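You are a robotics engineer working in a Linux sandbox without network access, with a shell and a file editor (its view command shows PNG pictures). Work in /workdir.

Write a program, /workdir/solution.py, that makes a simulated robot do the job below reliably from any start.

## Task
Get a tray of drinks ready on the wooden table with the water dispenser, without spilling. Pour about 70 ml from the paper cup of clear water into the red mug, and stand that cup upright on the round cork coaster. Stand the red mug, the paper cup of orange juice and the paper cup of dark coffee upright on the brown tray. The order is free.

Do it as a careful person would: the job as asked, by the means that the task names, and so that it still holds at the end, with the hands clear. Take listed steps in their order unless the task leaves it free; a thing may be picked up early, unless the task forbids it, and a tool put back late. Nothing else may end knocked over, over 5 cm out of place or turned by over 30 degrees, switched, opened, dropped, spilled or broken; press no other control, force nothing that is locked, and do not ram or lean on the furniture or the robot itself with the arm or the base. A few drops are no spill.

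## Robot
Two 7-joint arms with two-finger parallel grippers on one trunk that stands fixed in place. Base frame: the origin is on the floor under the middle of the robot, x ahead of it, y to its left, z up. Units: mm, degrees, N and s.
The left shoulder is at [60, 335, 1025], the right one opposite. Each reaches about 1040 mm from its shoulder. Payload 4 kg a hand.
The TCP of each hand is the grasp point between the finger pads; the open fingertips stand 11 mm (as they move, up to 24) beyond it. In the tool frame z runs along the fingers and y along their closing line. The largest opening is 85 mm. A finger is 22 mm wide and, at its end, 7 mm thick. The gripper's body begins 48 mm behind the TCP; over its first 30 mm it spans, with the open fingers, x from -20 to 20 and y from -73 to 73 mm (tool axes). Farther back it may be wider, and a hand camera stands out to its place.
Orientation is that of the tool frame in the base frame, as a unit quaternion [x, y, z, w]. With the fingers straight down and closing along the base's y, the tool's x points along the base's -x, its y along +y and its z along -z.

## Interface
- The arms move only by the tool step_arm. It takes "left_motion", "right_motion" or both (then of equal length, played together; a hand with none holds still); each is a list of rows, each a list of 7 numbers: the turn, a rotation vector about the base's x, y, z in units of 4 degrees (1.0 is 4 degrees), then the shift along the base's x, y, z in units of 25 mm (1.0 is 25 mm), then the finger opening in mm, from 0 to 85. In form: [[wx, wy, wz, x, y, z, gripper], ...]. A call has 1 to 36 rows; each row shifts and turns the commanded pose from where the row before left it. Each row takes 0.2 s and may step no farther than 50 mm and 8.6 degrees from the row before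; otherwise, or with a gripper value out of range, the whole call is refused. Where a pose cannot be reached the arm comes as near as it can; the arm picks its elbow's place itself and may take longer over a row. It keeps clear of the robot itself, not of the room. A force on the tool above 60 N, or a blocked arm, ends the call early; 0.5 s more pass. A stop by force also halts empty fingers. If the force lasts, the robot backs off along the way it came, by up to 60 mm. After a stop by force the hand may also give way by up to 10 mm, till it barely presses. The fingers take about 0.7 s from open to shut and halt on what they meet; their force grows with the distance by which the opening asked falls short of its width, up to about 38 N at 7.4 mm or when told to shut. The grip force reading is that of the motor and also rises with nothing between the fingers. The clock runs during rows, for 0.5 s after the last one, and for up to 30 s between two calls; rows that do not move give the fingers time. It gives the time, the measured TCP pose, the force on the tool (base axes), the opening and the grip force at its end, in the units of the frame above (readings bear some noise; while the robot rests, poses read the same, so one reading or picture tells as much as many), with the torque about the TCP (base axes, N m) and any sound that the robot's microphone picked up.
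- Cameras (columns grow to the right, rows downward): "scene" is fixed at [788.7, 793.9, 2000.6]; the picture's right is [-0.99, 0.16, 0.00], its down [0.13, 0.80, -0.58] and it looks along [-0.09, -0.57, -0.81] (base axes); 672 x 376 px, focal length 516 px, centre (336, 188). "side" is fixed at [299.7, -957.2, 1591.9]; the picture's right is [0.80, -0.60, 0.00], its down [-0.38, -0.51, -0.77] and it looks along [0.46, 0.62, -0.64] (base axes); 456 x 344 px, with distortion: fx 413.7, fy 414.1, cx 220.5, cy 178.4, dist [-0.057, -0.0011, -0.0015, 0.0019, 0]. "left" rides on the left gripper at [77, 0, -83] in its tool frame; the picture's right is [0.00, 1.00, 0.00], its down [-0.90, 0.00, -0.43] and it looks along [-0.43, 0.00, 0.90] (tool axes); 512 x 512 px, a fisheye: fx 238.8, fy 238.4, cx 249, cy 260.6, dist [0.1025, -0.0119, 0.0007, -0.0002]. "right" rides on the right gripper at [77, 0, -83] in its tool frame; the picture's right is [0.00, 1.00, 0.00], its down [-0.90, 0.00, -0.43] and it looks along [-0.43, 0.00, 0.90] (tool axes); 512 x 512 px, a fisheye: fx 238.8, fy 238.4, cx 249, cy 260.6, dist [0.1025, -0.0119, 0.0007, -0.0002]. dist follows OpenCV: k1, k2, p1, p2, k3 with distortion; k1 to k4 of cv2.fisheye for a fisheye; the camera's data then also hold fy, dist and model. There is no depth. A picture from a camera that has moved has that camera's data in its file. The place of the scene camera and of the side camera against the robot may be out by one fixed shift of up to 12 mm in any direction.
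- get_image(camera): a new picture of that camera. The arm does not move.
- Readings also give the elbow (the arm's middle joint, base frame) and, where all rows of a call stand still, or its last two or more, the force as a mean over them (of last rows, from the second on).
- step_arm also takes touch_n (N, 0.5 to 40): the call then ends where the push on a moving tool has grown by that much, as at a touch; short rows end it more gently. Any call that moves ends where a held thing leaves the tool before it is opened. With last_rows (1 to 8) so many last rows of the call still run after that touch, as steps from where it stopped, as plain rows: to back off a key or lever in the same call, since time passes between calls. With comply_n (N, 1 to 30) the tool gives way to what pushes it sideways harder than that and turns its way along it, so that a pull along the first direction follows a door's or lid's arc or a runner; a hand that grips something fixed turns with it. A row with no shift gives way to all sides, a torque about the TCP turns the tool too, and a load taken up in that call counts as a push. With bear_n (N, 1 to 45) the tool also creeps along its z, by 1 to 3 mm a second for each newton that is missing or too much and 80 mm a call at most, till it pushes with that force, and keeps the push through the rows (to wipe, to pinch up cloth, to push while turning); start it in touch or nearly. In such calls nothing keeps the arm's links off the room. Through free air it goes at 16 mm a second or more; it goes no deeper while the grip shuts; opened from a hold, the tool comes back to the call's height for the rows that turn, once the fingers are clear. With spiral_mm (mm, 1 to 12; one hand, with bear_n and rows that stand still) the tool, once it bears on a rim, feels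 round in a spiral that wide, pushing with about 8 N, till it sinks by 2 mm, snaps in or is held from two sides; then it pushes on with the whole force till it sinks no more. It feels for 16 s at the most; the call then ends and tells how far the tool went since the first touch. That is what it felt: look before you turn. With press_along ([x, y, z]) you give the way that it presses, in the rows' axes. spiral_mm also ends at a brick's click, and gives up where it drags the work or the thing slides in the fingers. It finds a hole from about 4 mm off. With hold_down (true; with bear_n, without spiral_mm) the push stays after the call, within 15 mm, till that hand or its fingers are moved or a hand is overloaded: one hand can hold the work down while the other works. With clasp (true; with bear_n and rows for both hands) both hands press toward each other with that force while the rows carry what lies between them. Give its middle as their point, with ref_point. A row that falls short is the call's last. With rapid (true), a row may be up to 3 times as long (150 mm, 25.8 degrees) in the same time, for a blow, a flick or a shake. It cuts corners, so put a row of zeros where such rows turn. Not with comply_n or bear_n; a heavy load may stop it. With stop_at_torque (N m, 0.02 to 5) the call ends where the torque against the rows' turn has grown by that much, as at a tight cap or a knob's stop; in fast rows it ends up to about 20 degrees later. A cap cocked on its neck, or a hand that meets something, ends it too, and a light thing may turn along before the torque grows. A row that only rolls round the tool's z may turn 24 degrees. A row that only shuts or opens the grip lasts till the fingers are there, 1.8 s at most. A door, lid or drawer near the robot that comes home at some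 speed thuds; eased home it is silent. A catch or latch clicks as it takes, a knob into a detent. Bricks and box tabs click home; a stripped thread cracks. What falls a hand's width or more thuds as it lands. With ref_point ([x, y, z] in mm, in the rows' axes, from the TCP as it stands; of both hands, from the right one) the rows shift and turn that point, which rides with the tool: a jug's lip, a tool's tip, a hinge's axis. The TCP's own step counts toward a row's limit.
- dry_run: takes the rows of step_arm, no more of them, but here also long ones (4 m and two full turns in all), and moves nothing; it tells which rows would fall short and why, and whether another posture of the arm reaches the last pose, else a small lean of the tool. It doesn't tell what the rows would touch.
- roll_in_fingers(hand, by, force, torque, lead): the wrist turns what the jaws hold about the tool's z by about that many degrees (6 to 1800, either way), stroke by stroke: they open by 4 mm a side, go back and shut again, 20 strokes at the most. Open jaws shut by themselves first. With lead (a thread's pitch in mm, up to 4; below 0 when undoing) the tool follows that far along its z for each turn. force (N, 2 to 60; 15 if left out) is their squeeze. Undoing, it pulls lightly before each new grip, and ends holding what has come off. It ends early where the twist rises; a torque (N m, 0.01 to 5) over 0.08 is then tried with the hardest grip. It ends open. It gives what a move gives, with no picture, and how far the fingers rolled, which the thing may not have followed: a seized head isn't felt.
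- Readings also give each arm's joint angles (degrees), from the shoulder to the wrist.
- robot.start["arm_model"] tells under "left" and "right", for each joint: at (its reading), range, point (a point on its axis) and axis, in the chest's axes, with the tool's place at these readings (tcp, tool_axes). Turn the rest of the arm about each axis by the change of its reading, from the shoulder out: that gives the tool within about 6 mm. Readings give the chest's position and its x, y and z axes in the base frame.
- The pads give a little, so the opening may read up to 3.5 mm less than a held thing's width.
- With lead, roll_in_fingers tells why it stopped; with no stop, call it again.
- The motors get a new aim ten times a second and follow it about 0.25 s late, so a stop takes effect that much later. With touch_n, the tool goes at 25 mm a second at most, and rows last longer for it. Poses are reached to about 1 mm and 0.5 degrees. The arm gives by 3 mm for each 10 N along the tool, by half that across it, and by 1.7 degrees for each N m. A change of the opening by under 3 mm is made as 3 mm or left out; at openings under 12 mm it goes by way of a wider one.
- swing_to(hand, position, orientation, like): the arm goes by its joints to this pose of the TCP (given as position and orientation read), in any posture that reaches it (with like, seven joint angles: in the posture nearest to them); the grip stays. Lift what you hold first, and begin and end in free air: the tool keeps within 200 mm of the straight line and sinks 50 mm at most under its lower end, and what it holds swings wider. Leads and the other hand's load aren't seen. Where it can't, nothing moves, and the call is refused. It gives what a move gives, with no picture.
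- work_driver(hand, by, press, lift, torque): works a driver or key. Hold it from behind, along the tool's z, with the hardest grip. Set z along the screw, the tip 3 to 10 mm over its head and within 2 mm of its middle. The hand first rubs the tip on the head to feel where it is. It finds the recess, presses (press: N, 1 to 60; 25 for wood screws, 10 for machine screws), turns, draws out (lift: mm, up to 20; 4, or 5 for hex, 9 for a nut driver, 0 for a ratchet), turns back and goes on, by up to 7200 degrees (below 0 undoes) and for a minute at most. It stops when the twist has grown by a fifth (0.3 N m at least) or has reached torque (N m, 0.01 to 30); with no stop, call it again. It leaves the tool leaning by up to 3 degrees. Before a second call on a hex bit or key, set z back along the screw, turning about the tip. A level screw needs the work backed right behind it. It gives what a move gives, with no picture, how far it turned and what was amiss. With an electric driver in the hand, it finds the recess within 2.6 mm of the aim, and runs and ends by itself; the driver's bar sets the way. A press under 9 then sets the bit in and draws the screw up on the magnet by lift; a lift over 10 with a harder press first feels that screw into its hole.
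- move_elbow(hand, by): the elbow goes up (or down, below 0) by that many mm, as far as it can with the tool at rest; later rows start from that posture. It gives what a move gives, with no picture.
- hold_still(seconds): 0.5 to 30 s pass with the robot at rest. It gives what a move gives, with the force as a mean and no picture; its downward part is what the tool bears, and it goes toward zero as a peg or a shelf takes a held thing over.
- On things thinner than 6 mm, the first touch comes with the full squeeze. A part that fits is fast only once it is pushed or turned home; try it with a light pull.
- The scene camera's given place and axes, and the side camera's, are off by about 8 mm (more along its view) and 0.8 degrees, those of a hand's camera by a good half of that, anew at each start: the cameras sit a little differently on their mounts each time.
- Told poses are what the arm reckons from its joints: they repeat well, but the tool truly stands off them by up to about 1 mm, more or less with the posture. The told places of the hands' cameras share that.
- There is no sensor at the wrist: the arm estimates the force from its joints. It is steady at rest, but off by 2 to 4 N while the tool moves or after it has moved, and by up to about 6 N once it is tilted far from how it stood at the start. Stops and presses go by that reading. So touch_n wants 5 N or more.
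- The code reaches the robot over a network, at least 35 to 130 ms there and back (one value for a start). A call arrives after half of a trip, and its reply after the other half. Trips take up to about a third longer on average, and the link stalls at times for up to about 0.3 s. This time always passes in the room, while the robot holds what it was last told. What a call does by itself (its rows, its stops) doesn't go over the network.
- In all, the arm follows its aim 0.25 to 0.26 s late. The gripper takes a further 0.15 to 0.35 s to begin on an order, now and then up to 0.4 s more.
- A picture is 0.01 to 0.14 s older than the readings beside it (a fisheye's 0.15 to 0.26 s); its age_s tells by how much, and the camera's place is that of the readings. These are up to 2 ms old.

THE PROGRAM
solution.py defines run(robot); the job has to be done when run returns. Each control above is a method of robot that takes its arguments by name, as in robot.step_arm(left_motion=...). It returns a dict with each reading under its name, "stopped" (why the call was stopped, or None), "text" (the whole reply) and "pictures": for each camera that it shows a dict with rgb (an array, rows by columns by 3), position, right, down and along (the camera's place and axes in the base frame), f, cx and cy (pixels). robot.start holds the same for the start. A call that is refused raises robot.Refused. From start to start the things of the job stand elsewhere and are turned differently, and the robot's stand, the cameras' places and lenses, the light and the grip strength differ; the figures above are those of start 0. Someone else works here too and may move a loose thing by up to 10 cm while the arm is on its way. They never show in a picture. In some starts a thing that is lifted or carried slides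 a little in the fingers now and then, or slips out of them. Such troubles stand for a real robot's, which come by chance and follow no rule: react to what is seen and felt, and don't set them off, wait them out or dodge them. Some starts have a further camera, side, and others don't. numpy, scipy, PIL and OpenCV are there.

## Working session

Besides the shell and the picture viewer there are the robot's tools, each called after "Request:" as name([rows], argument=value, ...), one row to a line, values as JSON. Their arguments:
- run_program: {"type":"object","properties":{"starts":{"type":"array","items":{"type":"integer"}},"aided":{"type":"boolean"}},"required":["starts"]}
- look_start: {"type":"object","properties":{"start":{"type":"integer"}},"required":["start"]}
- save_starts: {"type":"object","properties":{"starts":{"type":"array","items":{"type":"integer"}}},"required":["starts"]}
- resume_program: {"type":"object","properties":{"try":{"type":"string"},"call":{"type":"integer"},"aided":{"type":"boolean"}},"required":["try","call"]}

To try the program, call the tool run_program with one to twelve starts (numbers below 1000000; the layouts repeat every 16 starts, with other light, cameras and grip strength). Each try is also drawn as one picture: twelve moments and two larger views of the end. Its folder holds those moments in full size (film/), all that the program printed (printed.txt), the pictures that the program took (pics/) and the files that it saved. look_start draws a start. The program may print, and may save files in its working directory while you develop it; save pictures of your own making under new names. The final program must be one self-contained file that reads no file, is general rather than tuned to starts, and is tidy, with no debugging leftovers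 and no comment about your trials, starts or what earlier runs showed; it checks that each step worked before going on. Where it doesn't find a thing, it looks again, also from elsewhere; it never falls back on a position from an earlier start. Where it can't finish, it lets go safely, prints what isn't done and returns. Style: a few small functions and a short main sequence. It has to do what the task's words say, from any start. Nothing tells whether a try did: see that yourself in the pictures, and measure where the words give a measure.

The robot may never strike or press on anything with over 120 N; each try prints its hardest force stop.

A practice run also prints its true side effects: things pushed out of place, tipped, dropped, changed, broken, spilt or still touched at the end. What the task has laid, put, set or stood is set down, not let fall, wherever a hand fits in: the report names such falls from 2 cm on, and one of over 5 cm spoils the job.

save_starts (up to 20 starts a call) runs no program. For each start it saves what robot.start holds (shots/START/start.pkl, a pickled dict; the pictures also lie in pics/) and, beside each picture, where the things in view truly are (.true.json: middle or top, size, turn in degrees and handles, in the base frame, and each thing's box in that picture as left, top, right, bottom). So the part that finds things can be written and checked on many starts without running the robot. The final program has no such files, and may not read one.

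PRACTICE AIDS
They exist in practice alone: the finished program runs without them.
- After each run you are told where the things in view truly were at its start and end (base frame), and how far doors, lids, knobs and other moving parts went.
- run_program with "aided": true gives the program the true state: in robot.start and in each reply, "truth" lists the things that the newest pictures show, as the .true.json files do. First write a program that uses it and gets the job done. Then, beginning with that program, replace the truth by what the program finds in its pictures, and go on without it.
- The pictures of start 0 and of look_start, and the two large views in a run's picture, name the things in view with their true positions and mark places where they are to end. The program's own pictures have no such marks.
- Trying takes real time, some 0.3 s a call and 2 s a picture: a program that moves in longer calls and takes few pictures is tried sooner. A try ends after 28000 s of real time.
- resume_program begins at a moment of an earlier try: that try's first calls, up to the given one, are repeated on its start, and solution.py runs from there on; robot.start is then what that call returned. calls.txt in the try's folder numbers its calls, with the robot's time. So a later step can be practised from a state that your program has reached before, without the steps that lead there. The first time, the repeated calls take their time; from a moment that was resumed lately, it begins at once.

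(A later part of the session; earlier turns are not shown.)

```bash
cd /workdir && cat src/c_robot.py
```

```text
# ---------------------------------------------------------------- moving the arms

class Setback(Exception):
    """A step did not work out."""


class Arms:
    def __init__(self, robot):
        self.robot, self.reading = robot, robot.start
        self.opening = {hand: OPEN for hand in SHOULDER}
        self.mounts = {hand: np.zeros(6) for hand in SHOULDER}

    def pose(self, hand):
        return np.array(self.reading[hand + "_position"]), Rotation.from_quat(self.reading[hand + "_orientation"]).as_matrix()

    def motion(self, hand, points, turns):
        spins = (turns[1:] * turns[:-1].inv()).as_rotvec(degrees=True)
        return {hand + "_motion": [[*spin / 4, *shift / 25, self.opening[hand]] for spin, shift in zip(spins, np.diff(points, axis=0))]}

    def through(self, hand, poses):
        points, axes = zip(self.pose(hand), *poses)
        return np.array(points), Rotation.from_matrix(axes)

    def reaches(self, hand, poses):
        try:
            return bool(poses) and "every row is in reach" in self.robot.dry_run(**self.motion(hand, *self.through(hand, poses)))["text"]
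        except self.robot.Refused:
            return False

    def follow(self, hand, poses, pace=1.0):
        """Moves through poses, starting and stopping softly. Tells whether the last one was reached."""
        points, turns = self.through(hand, poses)
        lengths = np.linalg.norm(np.diff(points, axis=0), axis=1)
        angles = np.degrees((turns[1:] * turns[:-1].inv()).magnitude())
        effort = np.cumsum([0, *np.maximum(lengths / 45, angles / 7.5) + 1e-6])
        rows = max(1.5 * effort[-1] / pace, 0.7 * np.sqrt(lengths.sum()), 2)
        parts = int(np.ceil(rows / 36))
        share = np.linspace(0, 1, int(np.ceil(rows / parts)) + 1)
        for part in range(parts):
            at = np.minimum((part + share ** 2 * (3 - 2 * share)) / parts, 1) * effort[-1]
            between = np.column_stack([np.interp(at, effort, column) for column in points.T])
            self.reading = self.robot.step_arm(**self.motion(hand, between, Slerp(effort, turns)(at)))
            if self.reading["stopped"]:
                return False
        return np.linalg.norm(self.pose(hand)[0] - points[-1]) < 8

    def go(self, hand, poses, pace=1.0):
        if not poses or not self.follow(hand, poses, pace):
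            raise Setback(f"the {hand} hand did not get through")

    def shift_to(self, hand, tcp, pace=1.0):
        return self.follow(hand, [(tcp, self.pose(hand)[1])], pace)

    def swing(self, hand, tcp, axes, posture):
        self.reading = self.robot.swing_to(hand=hand, position=tcp.tolist(), like=posture,
                                           orientation=Rotation.from_matrix(axes).as_quat().tolist())

    def grip(self, hand, opening):
        self.opening[hand] = opening
        self.reading = self.robot.step_arm(**{hand + "_motion": [[0, 0, 0, 0, 0, 0, opening]]})

    def wait(self, seconds):
        self.reading = self.robot.hold_still(seconds=seconds)

    def steady_grip(self, hand):
        """Waits until the fingers stand still. Gives their mean force."""
        readings = []
        while len(readings) < 4 or len(readings) < 20 and np.ptp(readings[-4:], 0)[0] > 0.7:
            self.wait(0.5)
            readings.append([self.reading[hand + "_finger_gap"], self.reading[hand + "_gripper_force"]])
        return np.mean(readings[-4:], 0)[1]

    def view(self, hand):
        self.wait(0.5)
        return View(self.robot.get_image(camera=hand)["pictures"][hand], *self.pose(hand), self.mounts[hand])


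def outward(hand):
    return 1 if hand == "left" else -1


def lookout(hand, azimuth):
    return SHOULDER[hand] + 370 * heading(0.6 * azimuth) + 215 * UP, tool_axes(azimuth, 50)


def resting(hand):
    azimuth = 70 * outward(hand)
    return SHOULDER[hand] + 560 * heading(azimuth) + 70 * UP, tool_axes(azimuth, 40)


def settle(arms, hand):
    """Brings an arm, from near its resting place, to rest there, if it can with the elbow up."""
    try:
        arms.swing(hand, *resting(hand), [-75, 10, -5, 110, 0, 15, 0])
    except arms.robot.Refused:
        arms.go(hand, [resting(hand)])


def rise(arms, hand):
    tcp = arms.pose(hand)[0]
    if tcp[2] < TABLE + 160:
        arms.shift_to(hand, at_height(tcp, TABLE + 185))


def travel(arms, scene, hand, end):
    """Takes a hand round the obstacles to a level pose. Tells whether it got there."""
    for _ in range(3):
        path = route(scene, hand, arms.pose(hand), end)
        if not arms.reaches(hand, path):
            return False
        if arms.follow(hand, path):
            return True
        if scene.load:
            check_load(arms, scene, hand)
    return False


def rest(arms, scene, hand):
    if np.linalg.norm(arms.pose(hand)[0] - resting(hand)[0]) > 20:
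        rise(arms, hand)
        if not travel(arms, scene, hand, resting(hand)):
            travel(arms, scene, hand, lookout(hand, 0))
            arms.go(hand, [lookout(hand, 0), lookout(hand, 55 * outward(hand))])
        settle(arms, hand)


# ---------------------------------------------------------------- looking

NEEDED = {*DRINKS, "coaster", "tray", "taps"}
LOOKOUTS = ({"left": (0, -40), "right": (0, 40, -55)}, {"left": (-20, -55, 25), "right": (20, 55, -25, -75)})


def sightings(scene, view):
    """Where the things stand that a picture shows, by name, and the tray's direction."""
    tray, yaw = find_tray(view, scene.at.get("tray")) or (None, None)
    places = {name: place for name, place in (("coaster", find_coaster(view)), ("tray", tray)) if place is not None}
    for name, rim in find_vessels(view, scene.at.items()).items():
        top = scene.support(rim) + size(name)[1]
        places[name] = view.eye + (rim - view.eye) * (top - view.eye[2]) / (rim[2] - view.eye[2]) - size(name)[1] * UP
    places.pop(scene.held, None)
    return places, yaw


def note(scene, view, anywhere=()):
    """Enters what a picture shows into the scene. Gives the names of the things that it shows.

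    Left out as mix-ups are a vessel where a closer look showed another one, and a thing far from where it was,
    unless it may be anywhere.
    """
    (places, yaw), seen = sightings(scene, view), set()
    for name, place in places.items():
        doubt, shift = 3 * view.pixel_size(place) / view.steepness(place), flat(place - scene.at.get(name, place))
        taken = name in DRINKS and any(scene.doubt[other] < doubt for other in scene.vessels_at(place) - {name})
        if taken or shift > 160 and name not in anywhere:
            continue
        seen.add(name)
        moved = shift > 3 + doubt + scene.doubt.get(name, 0)
        if moved or doubt < scene.doubt.get(name, np.inf) + 0.5:
            scene.at[name], scene.doubt[name] = place, doubt
            scene.tray_yaw = yaw if name == "tray" else scene.tray_yaw
        if name == "mug":
            scene.handle_votes = scene.handle_votes * (0 if moved else 0.5) + handle_votes(view, place + MUG_H * UP)
    if not scene.load:
        scene.wood |= shows_wood(view, TABLE_CELLS)
    return seen


def overviews(arms, lookouts):
    """Pictures of the table from high above, by one hand after the other."""
    views = []
    for hand, azimuths in lookouts.items():
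        for azimuth in azimuths:
            arms.go(hand, [lookout(hand, azimuth)])
            views.append(arms.view(hand))
        arms.go(hand, [lookout(hand, 55 * outward(hand))])
        settle(arms, hand)
    return views


def survey(arms, scene):
    """Turns both hands so that their cameras are on top, calibrates these and finds everything."""
    for hand in SHOULDER:
        arms.go(hand, [(lookout(hand, 0)[0], arms.pose(hand)[1])])
        arms.swing(hand, *lookout(hand, 0), [0, -10, 0, 95, 0, 55, 0])
    views = []
    for lookouts in LOOKOUTS * 2:
        views += overviews(arms, lookouts)
        calibrate(views, list(arms.mounts.values()))
        taps = find_taps(views)
        if taps is not None:
            scene.at["taps"] = taps
        for view in views:
            note(scene, view, NEEDED)
        if NEEDED <= set(scene.at):
            return
    raise Setback("not found: " + ", ".join(sorted(NEEDED - set(scene.at))))


def look_for(arms, scene, hand, name):
    """Looks from one place after another at where a thing last was, until it shows."""
    for pose in viewpoints(scene, hand, scene.at[name], arms.pose(hand)):
        if travel(arms, scene, hand, pose) and name in note(scene, arms.view(hand)):
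            return True
    return False


def find_again(arms, scene, names):
    """Looks for things over the whole table and then from near by. Those that stay unseen are given up."""
    for hand in SHOULDER:
        rest(arms, scene, hand)
    missing = set(names)
    for again, lookouts in enumerate(LOOKOUTS):
        for view in overviews(arms, lookouts) if missing else ():
            missing -= note(scene, view, missing if again else ())
    for hand in SHOULDER:
        missing = {name for name in missing if not look_for(arms, scene, hand, name)}
        rest(arms, scene, hand)
    scene.given_up |= missing


# ---------------------------------------------------------------- taking and putting

def see_grasp(view, name):
    """The grasp that a picture shows, the rim's centre and how oval the rim is; or None."""
    found = rim_in_hand(view, name)
    return found and (turned(found[0] - view.tcp, -view.azimuth), *found)


def check_load(arms, scene, hand):
    """Notes where the held vessel sits in the fingers. If its rim shows, gives the picture, its centre and how oval it is."""
    for _ in range(3):
        if arms.reading["stopped"]:
            arms.steady_grip(hand)
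        view = arms.view(hand)
        found = see_grasp(view, scene.held)
        if found and (found[0][2] > -12 or arms.steady_grip(hand) > 0.8):
            scene.load = scene.load._replace(grasp=found[0] - scene.grasp_error)
            return view, *found[1:]
    if arms.steady_grip(hand) < 0.3:
        name, scene.load = scene.held, None
        raise Setback(f"the {name} has left the fingers")


def approach(arms, scene, job):
    """Brings the open fingers round a vessel, looking at it on the way."""
    hand, name, planned, axes = job.hand, job.name, scene.at[job.name], tool_axes(job.azimuth, job.pitch)

    def look():
        if name not in note(scene, arms.view(hand)) or flat(scene.at[name] - planned) > 15:
            raise Setback(f"the {name} is not where it was")
        if not np.isfinite(pick_costs(scene, hand, name)[PITCHES == job.pitch, AZIMUTHS == job.azimuth]).all():
            raise Setback(f"there is no room at the {name}")
        return stance(scene, hand, name, scene.at[name], job.azimuth)

    arms.go(hand, route(scene, hand, arms.pose(hand), (stance(scene, hand, name, planned, job.azimuth).high, axes)))
    arms.go(hand, [(look().low, axes)])
    around = look().around
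    if name == "mug" and handle_in_way(scene, job.azimuth):
        arms.go(hand, [(around - STAND_OFF * heading(job.azimuth), axes)], 0.5)
    for _ in range(3):
        arms.go(hand, [(around, axes)], 0.3)
        found = see_grasp(arms.view(hand), name)
        if not found:
            break
        miss = turned(found[0] - GRASPS[name], job.azimuth) * [1, 1, 0]
        if flat(miss) < 5:
            scene.at[name] = at_height(found[1], scene.at[name][2])
            return
        around = around + miss
    raise Setback(f"the {name} is not between the fingers")


def close_on(arms, hand, name):
    """Shuts the fingers on a vessel. They may hunt on a paper cup and then hold it slackly; that is done anew."""
    for least_force in (1.5, 1.4, 1.2, 1.0, 0) if name == "water" else (1.0, 0.8, 0):
        if name != "mug":
            arms.grip(hand, GRIP[name] + 10)
        arms.grip(hand, GRIP[name])
        if arms.steady_grip(hand) > least_force:
            return


def carry(arms, scene, hand, pose, pace):
    """Takes the held vessel straight to a pose, looking at it after each stop. Tells whether it got there well held."""
    for _ in range(4):
        arrived = arms.follow(hand, [pose], pace)
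        check_load(arms, scene, hand)
        if arrived or scene.badly_held:
            return not scene.badly_held
    return False


def lift(arms, scene, job):
    """Grips the vessel that stands between the fingers, sees that it comes along, and lifts it."""
    hand, name, foot, axes = job.hand, job.name, scene.at[job.name], tool_axes(job.azimuth, job.pitch)
    close_on(arms, hand, name)
    standing = see_grasp(arms.view(hand), name)
    if not standing:
        raise Setback(f"the {name} does not show in the fingers")
    scene.grasp_error = (standing[1][2] - foot[2] - size(name)[1]) * UP
    scene.load = planned_load(scene, job)
    carry(arms, scene, hand, (stance(scene, hand, name, foot, job.azimuth).raised, axes), 0.15)
    if scene.slid[2] < 5 - FIRST_LIFT:
        scene.load = None
        raise Setback(f"the {name} does not come along")
    if not carry(arms, scene, hand, (stance(scene, hand, name, foot, job.azimuth).lifted, axes), 1):
        if lower(arms, scene, hand, foot, job.azimuth):
            release(arms, scene, hand, foot, job.azimuth)
        raise Setback(f"the {name} cannot be lifted with this grip")


def put(arms, scene, hand, places):
    """Stands the held vessel at the first of the places that the hand can get to, and sees that it stands."""
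    name, pitch = scene.held, scene.load.pitch
    for place in places:
        for azimuth in ways_to_put(scene, hand, place):
            if travel(arms, scene, hand, (stance(scene, hand, name, place, azimuth).lifted, tool_axes(azimuth, pitch))):
                if lower(arms, scene, hand, place, azimuth):
                    return release(arms, scene, hand, place, azimuth)
                rise(arms, hand)
                break
    raise Setback(f"the {name} cannot be set down")


def lower(arms, scene, hand, place, azimuth):
    """Lowers the held vessel till its foot is on the place, allowing for how it sits in the fingers.

    Tells whether it got there; it has not if something higher pushes it up in the fingers.
    """
    axes, lowest = tool_axes(azimuth, scene.load.pitch), np.inf
    for _ in range(5):
        check_load(arms, scene, hand)
        lowest = min(lowest, scene.slid[2])
        target = stance(scene, hand, scene.held, place, azimuth).around
        way = np.linalg.norm(arms.pose(hand)[0] - target)
        if way < 4 or scene.slid[2] > lowest + 3.5:
            return way < 8
        arms.follow(hand, [(target + 15 * UP * (way > 35), axes)], 0.6 if way > 35 else 0.15)
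    return False


def release(arms, scene, hand, place, azimuth):
    name, handle = scene.held, scene.load.handle
    arms.grip(hand, OPEN)
    away = stance(scene, hand, name, place, azimuth)
    scene.at[name], scene.doubt[name], scene.load = place, 5, None
    if name == "mug":
        scene.handle_votes = 1.0 * (abs(wrap(HANDLE_WAYS - handle - azimuth)) <= 2)
    seen = set()
    for tcp in (away.low, away.high):
        arms.go(hand, [(tcp, arms.pose(hand)[1])])
        seen |= note(scene, arms.view(hand))
    if name not in seen:
        raise Setback(f"the {name} does not show where it was put")


def places_for(arms, scene, job):
    """Where the held vessel is to go: its place, newly looked at for each try, and failing that any safe place."""
    if job.place[2] == TABLE:
        yield job.place
    else:
        for rank in (0, 0, 1):
            if look_for(arms, scene, job.hand, "coaster" if job.name == "water" else "tray"):
                homes = sorted((place for place, _ in scene.homes(job.name)), key=lambda place: flat(place - job.place))
                yield from homes[rank:rank + 1]
    yield from safe_places(arms, scene, job.hand)


def safe_places(arms, scene, hand):
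    return [scene.at[scene.held], *sorted(scene.bare_spots(scene.held), key=lambda spot: flat(spot - arms.pose(hand)[0]))[:12]]


# ---------------------------------------------------------------- pouring

def tilt_to_leave(depth):
    """The tilt after which the water stands so far under the cup's rim."""
    return np.interp(depth, (10, 28, 42, 65, 76), (24, 45, 55.7, 70.7, 84))


def ml_under_rim(depth):
    return np.pi * (inner_radius(0) ** 3 - inner_radius(depth) ** 3) / (3 * 0.12) / 1000


def read_level(arms, scene, hand):
    """Measures how far under its rim the water stands in the held cup, and by that how much has been poured."""
    depths = []
    for _ in range(6):
        seen = check_load(arms, scene, hand)
        depths += filter(None, [seen and water_depth(*seen)])
        if len(depths) > 1 and np.ptp(depths[-2:]) < 0.7:
            break
    if not depths:
        raise Setback("the water level does not show")
    depth = np.median(depths[-3:])
    scene.first_depth = scene.first_depth or depth
    scene.poured_ml = ml_under_rim(depth) - ml_under_rim(scene.first_depth)
    return depth


def go_to_mug(arms, scene, hand):
    """Brings the held cup over the mug. Gives the azimuth and the side to pour with."""
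    if look_for(arms, scene, hand, "mug"):
        for azimuth, side in ways_to_pour(scene, hand):
            if travel(arms, scene, hand, pour_pose(scene, azimuth, scene.load.pitch, side, 0)):
                return azimuth, side
    raise Setback("the cup cannot be brought to the mug")


def mug_under_lip(view, scene):
    rim = scene.at["mug"] + MUG_H * UP
    centre, radius, _, share = fit_outline(view, view.white, rim, MUG_R)
    return share > 0.3 and abs(radius - MUG_R) < 3 and flat(centre - rim) < 6


def tip(arms, scene, hand, azimuth, side, dry, tilt):
    """Tilts the cup as far as stays dry; if the mug shows under it, comes down and pours; then back. Tells whether it poured."""
    def swing(end, pace, high=False):
        start = np.degrees(np.arccos(np.clip((arms.pose(hand)[1] @ tool_axes(0, scene.load.pitch).T)[2, 2], -1, 1)))
        tilts = np.linspace(start, end, 9)[1:]
        return arms.follow(hand, [pour_pose(scene, azimuth, scene.load.pitch, side, t, high) for t in tilts], pace)

    aimed = swing(dry, 0.8, True) and mug_under_lip(arms.view(hand), scene)
    poured = aimed and swing(dry, 0.8) and swing(tilt, 0.2)
    if poured:
        arms.wait(3)
    if not any(swing(0, 0.6, not aimed) for _ in range(4)):
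        raise Setback("the cup does not come upright")
    arms.wait(1)
    return poured


def pour(arms, scene, hand):
    """Pours into the mug until the level in the cup has sunk by the wanted amount.

    The cup may lean in the fingers, so it is first tilted too little; what it then keeps tells the right tilt.
    """
    depths, way, extra = np.arange(10, 76, 0.1), None, -5.0
    depth = read_level(arms, scene, hand)
    last_tilt = tilt_to_leave(np.interp(ml_under_rim(scene.first_depth) + WANTED_ML, ml_under_rim(depths), depths))
    for _ in range(7):
        if scene.poured:
            return
        if scene.badly_held:
            raise Setback("the cup has slid in the fingers")
        way, grasp = way or go_to_mug(arms, scene, hand), scene.load.grasp
        tipped = tip(arms, scene, hand, *way, min(tilt_to_leave(depth) - 13, 38), last_tilt + extra)
        depth = read_level(arms, scene, hand)
        if tipped:
            extra += min(last_tilt - tilt_to_leave(depth), 10)
        else:
            way = None
        extra -= 1.0 * (np.linalg.norm(scene.load.grasp - grasp) > 1.7)
    if not scene.poured:
        raise Setback("the water does not run out")


# ---------------------------------------------------------------- the job

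def do(arms, scene, job):
    """Moves one vessel, pouring on the way if that is due. After a setback the hand ends empty and clear."""
    try:
        approach(arms, scene, job)
        lift(arms, scene, job)
        if pours(scene, job):
            pour(arms, scene, job.hand)
        put(arms, scene, job.hand, places_for(arms, scene, job))
        scene.relays[job.name] += job.place[2] == TABLE
    except (Setback, arms.robot.Refused) as setback:
        print("Setback:", setback)
        scene.failed_jobs.append(job)
        let_go(arms, scene, job.hand)
        if not look_for(arms, scene, job.hand, job.name):
            find_again(arms, scene, [job.name])
    rest(arms, scene, job.hand)


def let_go(arms, scene, hand):
    if scene.load:
        with contextlib.suppress(Setback):
            put(arms, scene, hand, safe_places(arms, scene, hand))
    if scene.load:
        raise Setback(f"the {scene.held} is still held, for want of a place to stand it")
    arms.grip(hand, OPEN)
    rise(arms, hand)


def next_job(arms, scene):
    for job in plan(scene):
        poses = rehearsal(scene, job, arms.pose(job.hand))
        if poses and arms.reaches(job.hand, poses[1:]):
            return job
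    raise Setback("no way is left to go on")


def work(arms, scene):
    """Does job after job, until a last look at the whole table shows that nothing is left to do."""
    for _ in range(30):
        if not scene.pending():
            find_again(arms, scene, {*DRINKS, "coaster", "tray"} - scene.given_up)
            if not scene.pending():
                return
        job = next_job(arms, scene)
        do(arms, scene, job)
        if sum(failed.name == job.name for failed in scene.failed_jobs) > 7:
            scene.given_up.add(job.name)


def report(scene):
    print(f"Poured {scene.poured_ml:.0f} ml of {WANTED_ML:.0f} ml.")
    for name in DRINKS:
        if not NEEDED <= set(scene.at) or name in scene.given_up or name == scene.held or not scene.is_home(name):
            print(f"Not done: the {name} does not stand ready on the {'coaster' if name == 'water' else 'tray'}.")


def run(robot):
    arms, scene = Arms(robot), Scene()
    try:
        survey(arms, scene)
        work(arms, scene)
    except (Setback, robot.Refused) as setback:
        print("Stopped:", setback)
    report(scene)
```

```bash
cd /workdir && cat src/b_plan.py
```

```text
# ---------------------------------------------------------------- what stands where

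WANTED_ML = 70.0
DRINKS = ("juice", "coffee", "water", "mug")
TRAY_SLOTS = np.array([[-82.0, -36, 0], [0, 36, 0], [82, -36, 0]])
TABLE_CELLS = grid([650, -300, TABLE], 900, 10)

# A grasp tells where a held vessel's rim is: ahead of the TCP, to its left and above it.
# The water is held near its centre of mass, where it does not turn in the fingers when it is tilted.
GRASPS = {"juice": (0.0, 0, 21), "coffee": (0.0, 0, 21), "water": (8.0, 0, 36), "mug": (0.0, 0, 21)}
OPEN, GRIP = 85.0, {"juice": 60.0, "coffee": 60.0, "water": 56.0, "mug": 66.0}
Load = namedtuple("Load", "name grasp pitch handle")


def size(name):
    """Radius and height of a vessel."""
    return (MUG_R, MUG_H) if "mug" in name else (CUP_R, CUP_H)


class Scene:
    """What is known of the table. at holds the middle of each vessel's foot, of the coaster, the tray and the taps."""

    def __init__(self):
        self.at, self.doubt = {}, {}
        self.tray_yaw = None
        self.handle_votes = np.zeros(len(HANDLE_WAYS))
        self.wood = np.zeros(TABLE_CELLS.shape[:2], bool)
        self.given_up, self.failed_jobs, self.relays = set(), [], Counter()
        self.load, self.grasp_error = None, 0.0
        self.first_depth, self.poured_ml = None, 0.0

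    @property
    def poured(self):
        return self.poured_ml > WANTED_ML - 5

    @property
    def held(self):
        return self.load and self.load.name

    def grasp(self, name):
        return self.load.grasp if name == self.held else GRASPS[name]

    @property
    def slid(self):
        """How far the held vessel's rim has moved in the fingers: ahead, to the left and up."""
        return self.load.grasp - GRASPS[self.held]

    @property
    def badly_held(self):
        return np.linalg.norm(self.slid) > 14

    @property
    def handle(self):
        return HANDLE_WAYS[self.handle_votes.argmax()]

    def with_moved(self, name, place):
        scene = copy.copy(self)
        scene.at = {**self.at, name: place}
        return scene

    def with_load(self, load):
        scene = copy.copy(self)
        scene.load = load
        return scene

    def on_tray_axes(self, points):
        return (points - self.at["tray"]) @ turn(self.tray_yaw * UP)

    def support(self, point):
        """The height of what a vessel at that point stands on."""
        if "coaster" in self.at and flat(point - self.at["coaster"]) < COASTER_R:
            return TABLE + COASTER_H
        on_tray = "tray" in self.at and (abs(self.on_tray_axes(point)[:2]) < np.add(TRAY_HALF, TRAY_CORNER)).all()
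        return TABLE + TRAY_FLOOR * on_tray

    def vessels_at(self, place, within=40):
        return {name for name in DRINKS if name in self.at and name != self.held and flat(self.at[name] - place) < within}

    def tray_slots(self):
        """Three places in a zigzag on the tray; of the two zigzags the one more in use, or else the farther one."""
        patterns = [self.at["tray"] + (TRAY_SLOTS * [1, side, 1]) @ turn(self.tray_yaw * UP).T for side in (1, -1)]
        return max(patterns, key=lambda slots: (sum(len(self.vessels_at(slot)) for slot in slots),
                                                flat(slots - SHOULDER["right"]).sum()))

    def is_home(self, name):
        """Whether a vessel is finished with. One that is on the tray but off its slots is so once all are there."""
        if name == "water":
            return self.poured and flat(self.at[name] - self.at["coaster"]) < 14
        on_tray = {other for other in DRINKS if (abs(self.on_tray_axes(self.at[other])[:2]) < [96, 50]).all()}
        in_slot = flat(self.tray_slots() - self.at[name]).min() < 15
        return (self.poured or name != "mug") and name in on_tray and (in_slot or on_tray >= {"juice", "coffee", "mug"})

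    def pending(self):
        """The vessels that are not yet where they are to end, and with which one can still go on."""
        if self.given_up & {"coaster", "tray"}:
            return []
        stuck = {"water", "mug"} if self.given_up & {"water", "mug"} and not self.poured else set()
        return [name for name in DRINKS if name not in stuck | self.given_up and not self.is_home(name)]

    def homes(self, name):
        """The free places where a vessel may end, with costs that have far tray slots filled first and the mug come last."""
        if name == "water":
            return [(self.at["coaster"], 0)]
        slots = [slot for slot in self.tray_slots() if not self.vessels_at(slot, 90) - {name}]
        away = [flat(slot - SHOULDER["right"]) for slot in slots]
        wait = 100 if name == "mug" and len(slots) > 1 else 0
        return [(slot, wait + 0.4 * (max(away) - distance)) for slot, distance in zip(slots, away)]

    def bare_spots(self, name):
        """Places on bare table with room to set a vessel down."""
        wood = ndimage.binary_closing(self.wood, iterations=2)
        spots = TABLE_CELLS[::5, ::5][ndimage.distance_transform_edt(wood)[::5, ::5] >= 6.5]
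        beside_tray = flat(np.maximum(abs(self.on_tray_axes(spots)) - [*TRAY_HALF, 0], 0)) > TRAY_CORNER + 70
        roomy = self.clearance(spots[:, None], np.array([MUG_R]), name) > 40
        return spots[beside_tray & roomy & (flat(spots - self.at["coaster"]) > COASTER_R + 70)]

    def posts(self, without):
        """The obstacles as rows of: middle x, y, top, half length, half width, and the radius added round that."""
        x, y, _ = self.at["taps"]
        rows = [[x + 122, y, TABLE + 390, 118, 119, 20], [x + 819, y, 3000, 500, 3000, 0]]
        for name in {*DRINKS, "other mug"} & set(self.at) - {without}:
            radius, height = size(name)
            rows.append([*(self.at[name] + height * UP), 0, 0, radius])
            if "mug" in name:
                rows += handle_posts(self.at[name], self.handle if name == "mug" else -90)
        return np.array(rows)

    def clearance(self, centres, radii, without):
        return clearance(centres, radii, self.posts(without))


def handle_posts(foot, way):
    return [[*(foot + out * heading(way) + (MUG_H - 13) * UP), 0, 0, 9] for out in (50, 68)]


def clearance(centres, radii, posts):
    """The least gap between a set of balls (the last but one axis of centres) and upright posts."""
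    offset = centres[..., None, :] - posts[:, :3]
    aside = flat(np.maximum(abs(offset[..., :2]) - posts[:, 3:5], 0)) - posts[:, 5]
    above = offset[..., 2]
    gap = np.where((aside > 0) & (above > 0), np.hypot(aside, above), np.maximum(aside, above))
    return (gap.min(-1) - radii).min(-1)


# ---------------------------------------------------------------- planning

SHOULDER = {"left": np.array([60.0, 335, 1025]), "right": np.array([60.0, -335, 1025])}
HAND_LENGTH = 309.5
STAND_OFF, FIRST_LIFT, LIFT, LIFTING_REACH = 56.0, 14.0, 125.0, 920.0
PITCHES, AZIMUTHS, POUR_SIDES = np.arange(20, 61, 10), np.arange(-180, 180, 10), np.array([-65, -45, -20, 20, 45, 65])
Job = namedtuple("Job", "cost hand name pitch azimuth place")
Stance = namedtuple("Stance", "high low around raised lifted")


def tool_axes(azimuth, pitch):
    """Tool orientations with the fingers pitched down, closing level, and the camera on top."""
    azimuth, pitch = np.broadcast_arrays(azimuth, np.radians(pitch))
    cos, sin = np.cos(pitch)[..., None], np.sin(pitch)[..., None]
    ahead = heading(azimuth)
    return np.stack([sin * ahead + cos * UP, heading(azimuth - 90), cos * ahead - sin * UP], -1)


def stance(scene, hand, name, foot, azimuth):
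    """The TCP's places at a vessel: high before it, low before it, round it, with it just raised and with it lifted.

    A rim that has moved ahead in the fingers has done so by leaning, so the foot is still where it was gripped.
    At full stretch the arm cannot raise a load, so a far vessel is drawn in meanwhile.
    """
    around = foot + size(name)[1] * UP - turned([GRASPS[name][0], *scene.grasp(name)[1:]], azimuth)
    back, reach = around - STAND_OFF * heading(azimuth), around - SHOULDER[hand]
    drawn = around - np.maximum(flat(reach) - LIFTING_REACH, 0)[..., None] * heading(bearing(reach))
    return Stance(back + LIFT * UP, back + (GRASPS[name][2] + 35) * UP, around, drawn + FIRST_LIFT * UP, drawn + LIFT * UP)


def gripper_balls(opening=OPEN):
    """Balls (x, y, z, radius), in tool axes, round the gripper and the wrist."""
    shut = (OPEN - opening) / 2
    pairs = ((0, 45 - shut, 2, 10), (0, 49 - shut, -16, 12), (0, 54 - 0.8 * shut, -33, 15), (0, 53 - 0.25 * shut, -62, 22),
             (0, 20, -68, 22), (-42, 12, -92, 19), (-42, 12, -112, 19), (60, 25, -147, 30))
    singles = [[79, 0, -97, 29], [0, 0, -100, 40], [0, 0, -150, 40], [0, 0, -200, 44], [0, 0, -255, 48], [0, 0, -309, 55]]
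    return np.array([[x, side * y, z, r] for side in (-1, 1) for x, y, z, r in pairs] + singles, float)


def hand_balls(load):
    """Balls round the gripper and what it holds."""
    if load is None:
        return gripper_balls()
    radius, height = size(load.name)
    centres = [load.grasp + (radius - height - 6) * UP] + [66 * heading(load.handle) - 25 * UP] * (load.name == "mug")
    return np.vstack([gripper_balls(), np.column_stack([centres @ tool_axes(0, load.pitch), [radius, 14][:len(centres)]])])


def pose_costs(scene, hand, name, tcp, axes, balls=None):
    """How awkward tool poses are; infinite where out of reach or too near to anything but the named vessel."""
    wrist = tcp - HAND_LENGTH * axes[..., 2] - SHOULDER[hand]
    slack = np.minimum(722 - np.linalg.norm(wrist, axis=-1), flat(wrist) - 255)
    bend = np.degrees(np.arccos(np.clip(np.sum(axes[..., 2] * (heading(bearing(wrist)) - 0.7 * UP), -1) / 1.221, -1, 1)))
    inward = bearing(wrist) * (-1 if hand == "left" else 1)
    reached = (slack > 0) & (bend < 85) & (inward < 68)
    gap, balls = np.zeros(reached.shape), hand_balls(scene.load) if balls is None else balls
    centres = np.broadcast_to(tcp, wrist.shape)[reached][:, None] + balls[:, :3] @ np.swapaxes(axes[reached], 1, 2)
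    gap[reached] = scene.clearance(centres, balls[:, 3], name)
    return gap_cost(gap) + 0.3 * np.maximum(50 - slack, 0) + (bend / 18) ** 2


def gap_cost(gap):
    return np.where(gap > 4, 0.1 * np.maximum(30 - gap, 0) ** 2, np.inf)


def stance_costs(scene, hand, name, foot, pitches=PITCHES):
    """By pitch and azimuth, the cost of taking or leaving a vessel at a place."""
    axes, places = tool_axes(AZIMUTHS, pitches[:, None]), stance(scene, hand, name, foot, AZIMUTHS)
    return np.max([pose_costs(scene, hand, name, tcp, axes) for tcp in (*places, (places.low + places.around) / 2)], 0)


def handle_in_way(scene, azimuth):
    """Whether a finger that comes along this azimuth meets the mug's handle from the side, and so turns it away."""
    return abs(abs(wrap(scene.handle - azimuth)) - 88) < 38


def pick_costs(scene, hand, name):
    costs = stance_costs(scene, hand, name, scene.at[name]) + (abs(PITCHES[:, None] - 40) / 8) ** 2
    for job in scene.failed_jobs:
        costs[PITCHES == job.pitch, AZIMUTHS == job.azimuth] += 40 * ((job.hand, job.name) == (hand, name))
    if name != "mug":
        return np.where((abs(PITCHES[:, None] - 40) <= 10) | (name != "water"), costs, np.inf)
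    axes, tcp = tool_axes(AZIMUTHS, PITCHES[:, None]), stance(scene, hand, name, scene.at[name], AZIMUTHS).around
    balls, handle = gripper_balls(), np.array(handle_posts(scene.at[name], scene.handle))
    passing = 0.5 * gap_cost(clearance(tcp[:, None] + balls[:, :3] @ np.swapaxes(axes, -1, -2), balls[:, 3], handle))
    stroke = np.max([pose_costs(scene, hand, name, tcp + ahead * heading(AZIMUTHS), axes) for ahead in (-STAND_OFF, 12)], 0)
    return costs + np.where(handle_in_way(scene, AZIMUTHS), 150 + abs(wrap(scene.handle - AZIMUTHS)) + stroke, passing)


def pour_pose(scene, azimuth, pitch, side, tilt, high=False):
    """The tool pose that tilts the held cup to that side of the azimuth, with its lip just over the mug, or high over it."""
    way = heading(azimuth + side)
    tipped = turn(tilt * np.cross(UP, way).reshape(-1, 3)).reshape(way.shape + (3,))
    height = min(MUG_H + 14 + 27 / np.tan(np.radians(tilt + 7)) + 100 * high, CUP_H + LIFT)
    lip = scene.at["mug"] - 12 * way + height * UP
    to_lip = turned(scene.grasp("water"), azimuth) + CUP_R * way
    return lip - (tipped @ to_lip[..., None])[..., 0], tipped @ tool_axes(azimuth, pitch)


def pour_costs(scene, hand, pitches=PITCHES):
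    """By pitch, azimuth and side, the cost of pouring into the mug. Sideways is best: that way the cup cannot swivel."""
    pitch, azimuth, side = np.meshgrid(pitches, AZIMUTHS, POUR_SIDES, indexing="ij")
    poses, balls = [pour_pose(scene, azimuth, pitch, side, tilt) for tilt in (0, 30, 55, 80)], gripper_balls(GRIP["water"])
    return np.max([pose_costs(scene, hand, "water", *pose, balls) for pose in poses], 0) + 1.5 * (50 - abs(side))


def jobs_to(scene, name, places, pouring=False):
    """The ways for one hand to bring a vessel to one of the (place, cost)."""
    for hand in SHOULDER:
        pick = pick_costs(scene, hand, name)
        costs = pick.min(1)
        if pouring and np.isfinite(costs).any():
            costs = costs + pour_costs(scene, hand).min((1, 2))
        for place, extra in places if np.isfinite(costs).any() else ():
            total = costs + stance_costs(scene, hand, name, place).min(1) + extra
            yield from (Job(total[i], hand, name, PITCHES[i], AZIMUTHS[pick[i].argmin()], place)
                        for i in np.flatnonzero(np.isfinite(total)))


def direct_jobs(scene, name):
    """The jobs that finish with a vessel; for a mug that waits for its water, these are the water's."""
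    name = "water" if name == "mug" and not scene.poured else name
    return list(jobs_to(scene, name, scene.homes(name), name == "water" and not scene.poured))


def relay_jobs(scene, name):
    """Jobs that set a vessel down on the table where it is easier to go on with."""
    if scene.relays[name] > 2:
        return []
    spots = [spot for spot in scene.bare_spots(name) if flat(spot - scene.at[name]) > 60
             and max(flat(spot - shoulder) for shoulder in SHOULDER.values()) < 1000]
    ease = [sum(np.minimum(np.sort(stance_costs(scene, hand, name, spot).min(0))[:10], 80).mean() for hand in SHOULDER)
            for spot in spots]
    places = []
    for i in np.argsort(ease)[:10]:
        after = min([600, *(job.cost for job in direct_jobs(scene.with_moved(name, spots[i]), name))])
        places.append((spots[i], 30 + after + 0.5 * ease[i] + 100 * scene.relays[name]))
    return list(jobs_to(scene, name, places))


def plan(scene):
    """Yields what may be done next, the best first."""
    pending = scene.pending()
    jobs = sorted((job for name in pending if scene.poured or name != "mug" for job in direct_jobs(scene, name)), key=lambda job: job.cost)
    yield from (job for job in jobs if job.cost < 60)
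    relays = [job for name in pending for job in relay_jobs(scene, name)]
    yield from sorted([job for job in jobs if job.cost >= 60] + relays, key=lambda job: job.cost)


def route(scene, hand, start, end):
    """Poses that lead from one level tool pose to another round the shoulder and past the obstacles, or None."""
    def polar(tcp, axes):
        wrist = tcp - HAND_LENGTH * axes[:, 2] - SHOULDER[hand]
        aside = wrap(bearing(axes[:, 1]) + 90 - bearing(wrist))
        return np.array([flat(wrist), bearing(wrist), wrist[2], aside, np.degrees(np.arctan2(-axes[2, 2], axes[2, 0]))])

    share = np.linspace(0, 1, 13)[:, None]
    detours = np.array([[-back, 0, up, aside, 0] for back in range(0, 300, 50) for up in (0, 70, 140) for aside in (0, -35, 35)])
    steps = polar(*start) * (1 - share) + polar(*end) * share + np.sin(np.pi * share) * detours[:, None]
    radius, way, height, aside, pitch = np.moveaxis(steps, -1, 0)
    axes = tool_axes(way + aside, pitch)
    tcp = SHOULDER[hand] + radius[..., None] * heading(way) + height[..., None] * UP + HAND_LENGTH * axes[..., 2]
    costs = pose_costs(scene, hand, scene.held, tcp, axes)[:, 1:-1]
    costs = costs.max(1) + 0.05 * abs(detours).sum(1)
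    best = costs.argmin()
    return [*zip(tcp[best, 1:-1], axes[best, 1:-1]), end] if np.isfinite(costs[best]) else None


def viewpoints(scene, hand, place, start):
    """Poses, at the start's pitch, whose camera sees a place past the fingers and what they hold; the best first."""
    axes = tool_axes(AZIMUTHS, np.degrees(np.arctan2(-start[1][2, 2], start[1][2, 0])))
    ends = []
    for ahead, aside in ((170, 230), (170, -230), (330, 0)) if scene.load else ((100, 0), (100, 130), (100, -130), (250, 0)):
        tcp = at_height(place, TABLE + 240) - turned((ahead, aside, 0), AZIMUTHS)
        costs = pose_costs(scene, hand, scene.held, tcp, axes) + 0.05 * (flat(tcp - start[0]) + flat(place - start[0]))
        ends += [(costs[i], tcp[i], axes[i]) for i in np.argsort(costs)[:6:5] if np.isfinite(costs[i])]
    return [end[1:] for end in sorted(ends, key=lambda end: end[0])]


def best_few(costs, count):
    """The indices of the lowest finite costs."""
    return [np.unravel_index(i, costs.shape) for i in np.argsort(costs, axis=None)[:min(count, np.isfinite(costs).sum())]]


def ways_to_put(scene, hand, place):
    """The azimuths at which the held vessel can be stood at a place."""
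    return [AZIMUTHS[i] for i in best_few(stance_costs(scene, hand, scene.held, place, np.array([scene.load.pitch]))[0], 4)]


def ways_to_pour(scene, hand):
    """The (azimuth, side) with which the held cup can be poured into the mug."""
    return [(AZIMUTHS[i], POUR_SIDES[j]) for i, j in best_few(pour_costs(scene, hand, np.array([scene.load.pitch]))[0], 6)]


def planned_load(scene, job):
    handle = wrap(scene.handle - job.azimuth)
    nudged = np.clip(handle, -58, 58) if handle_in_way(scene, job.azimuth) else handle
    return Load(job.name, np.array(GRASPS[job.name]), job.pitch, nudged)


def pours(scene, job):
    return job.name == "water" and not scene.poured and job.place[2] > TABLE


def rehearsal(scene, job, start):
    """The main poses of a whole job; None if there is no route for a part of it."""
    hand, axes, pick = job.hand, tool_axes(job.azimuth, job.pitch), stance(scene, job.hand, job.name, scene.at[job.name], job.azimuth)
    loaded = scene.with_load(planned_load(scene, job))

    def extended(poses, scene, endings):
        paths = ((route(scene, hand, poses[-1], ending[0]), ending) for ending in endings if poses)
        return next((poses + path[1:-1:2] + ending for path, ending in paths if path), None)

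    def putting(azimuth):
        put = stance(loaded, hand, job.name, job.place, azimuth)
        return [(tcp, tool_axes(azimuth, job.pitch)) for tcp in (put.lifted, put.around, put.high)]

    poses = extended([start], scene, [[(tcp, axes) for tcp in (pick.high, pick.around, pick.lifted)]])
    if pours(scene, job):
        poses = extended(poses, loaded, ([pour_pose(loaded, azimuth, job.pitch, side, tilt) for tilt in (0, 40, 80, 40, 0)]
                                         for azimuth, side in ways_to_pour(loaded, hand)))
    return extended(poses, loaded, map(putting, ways_to_put(loaded, hand, job.place)))
```

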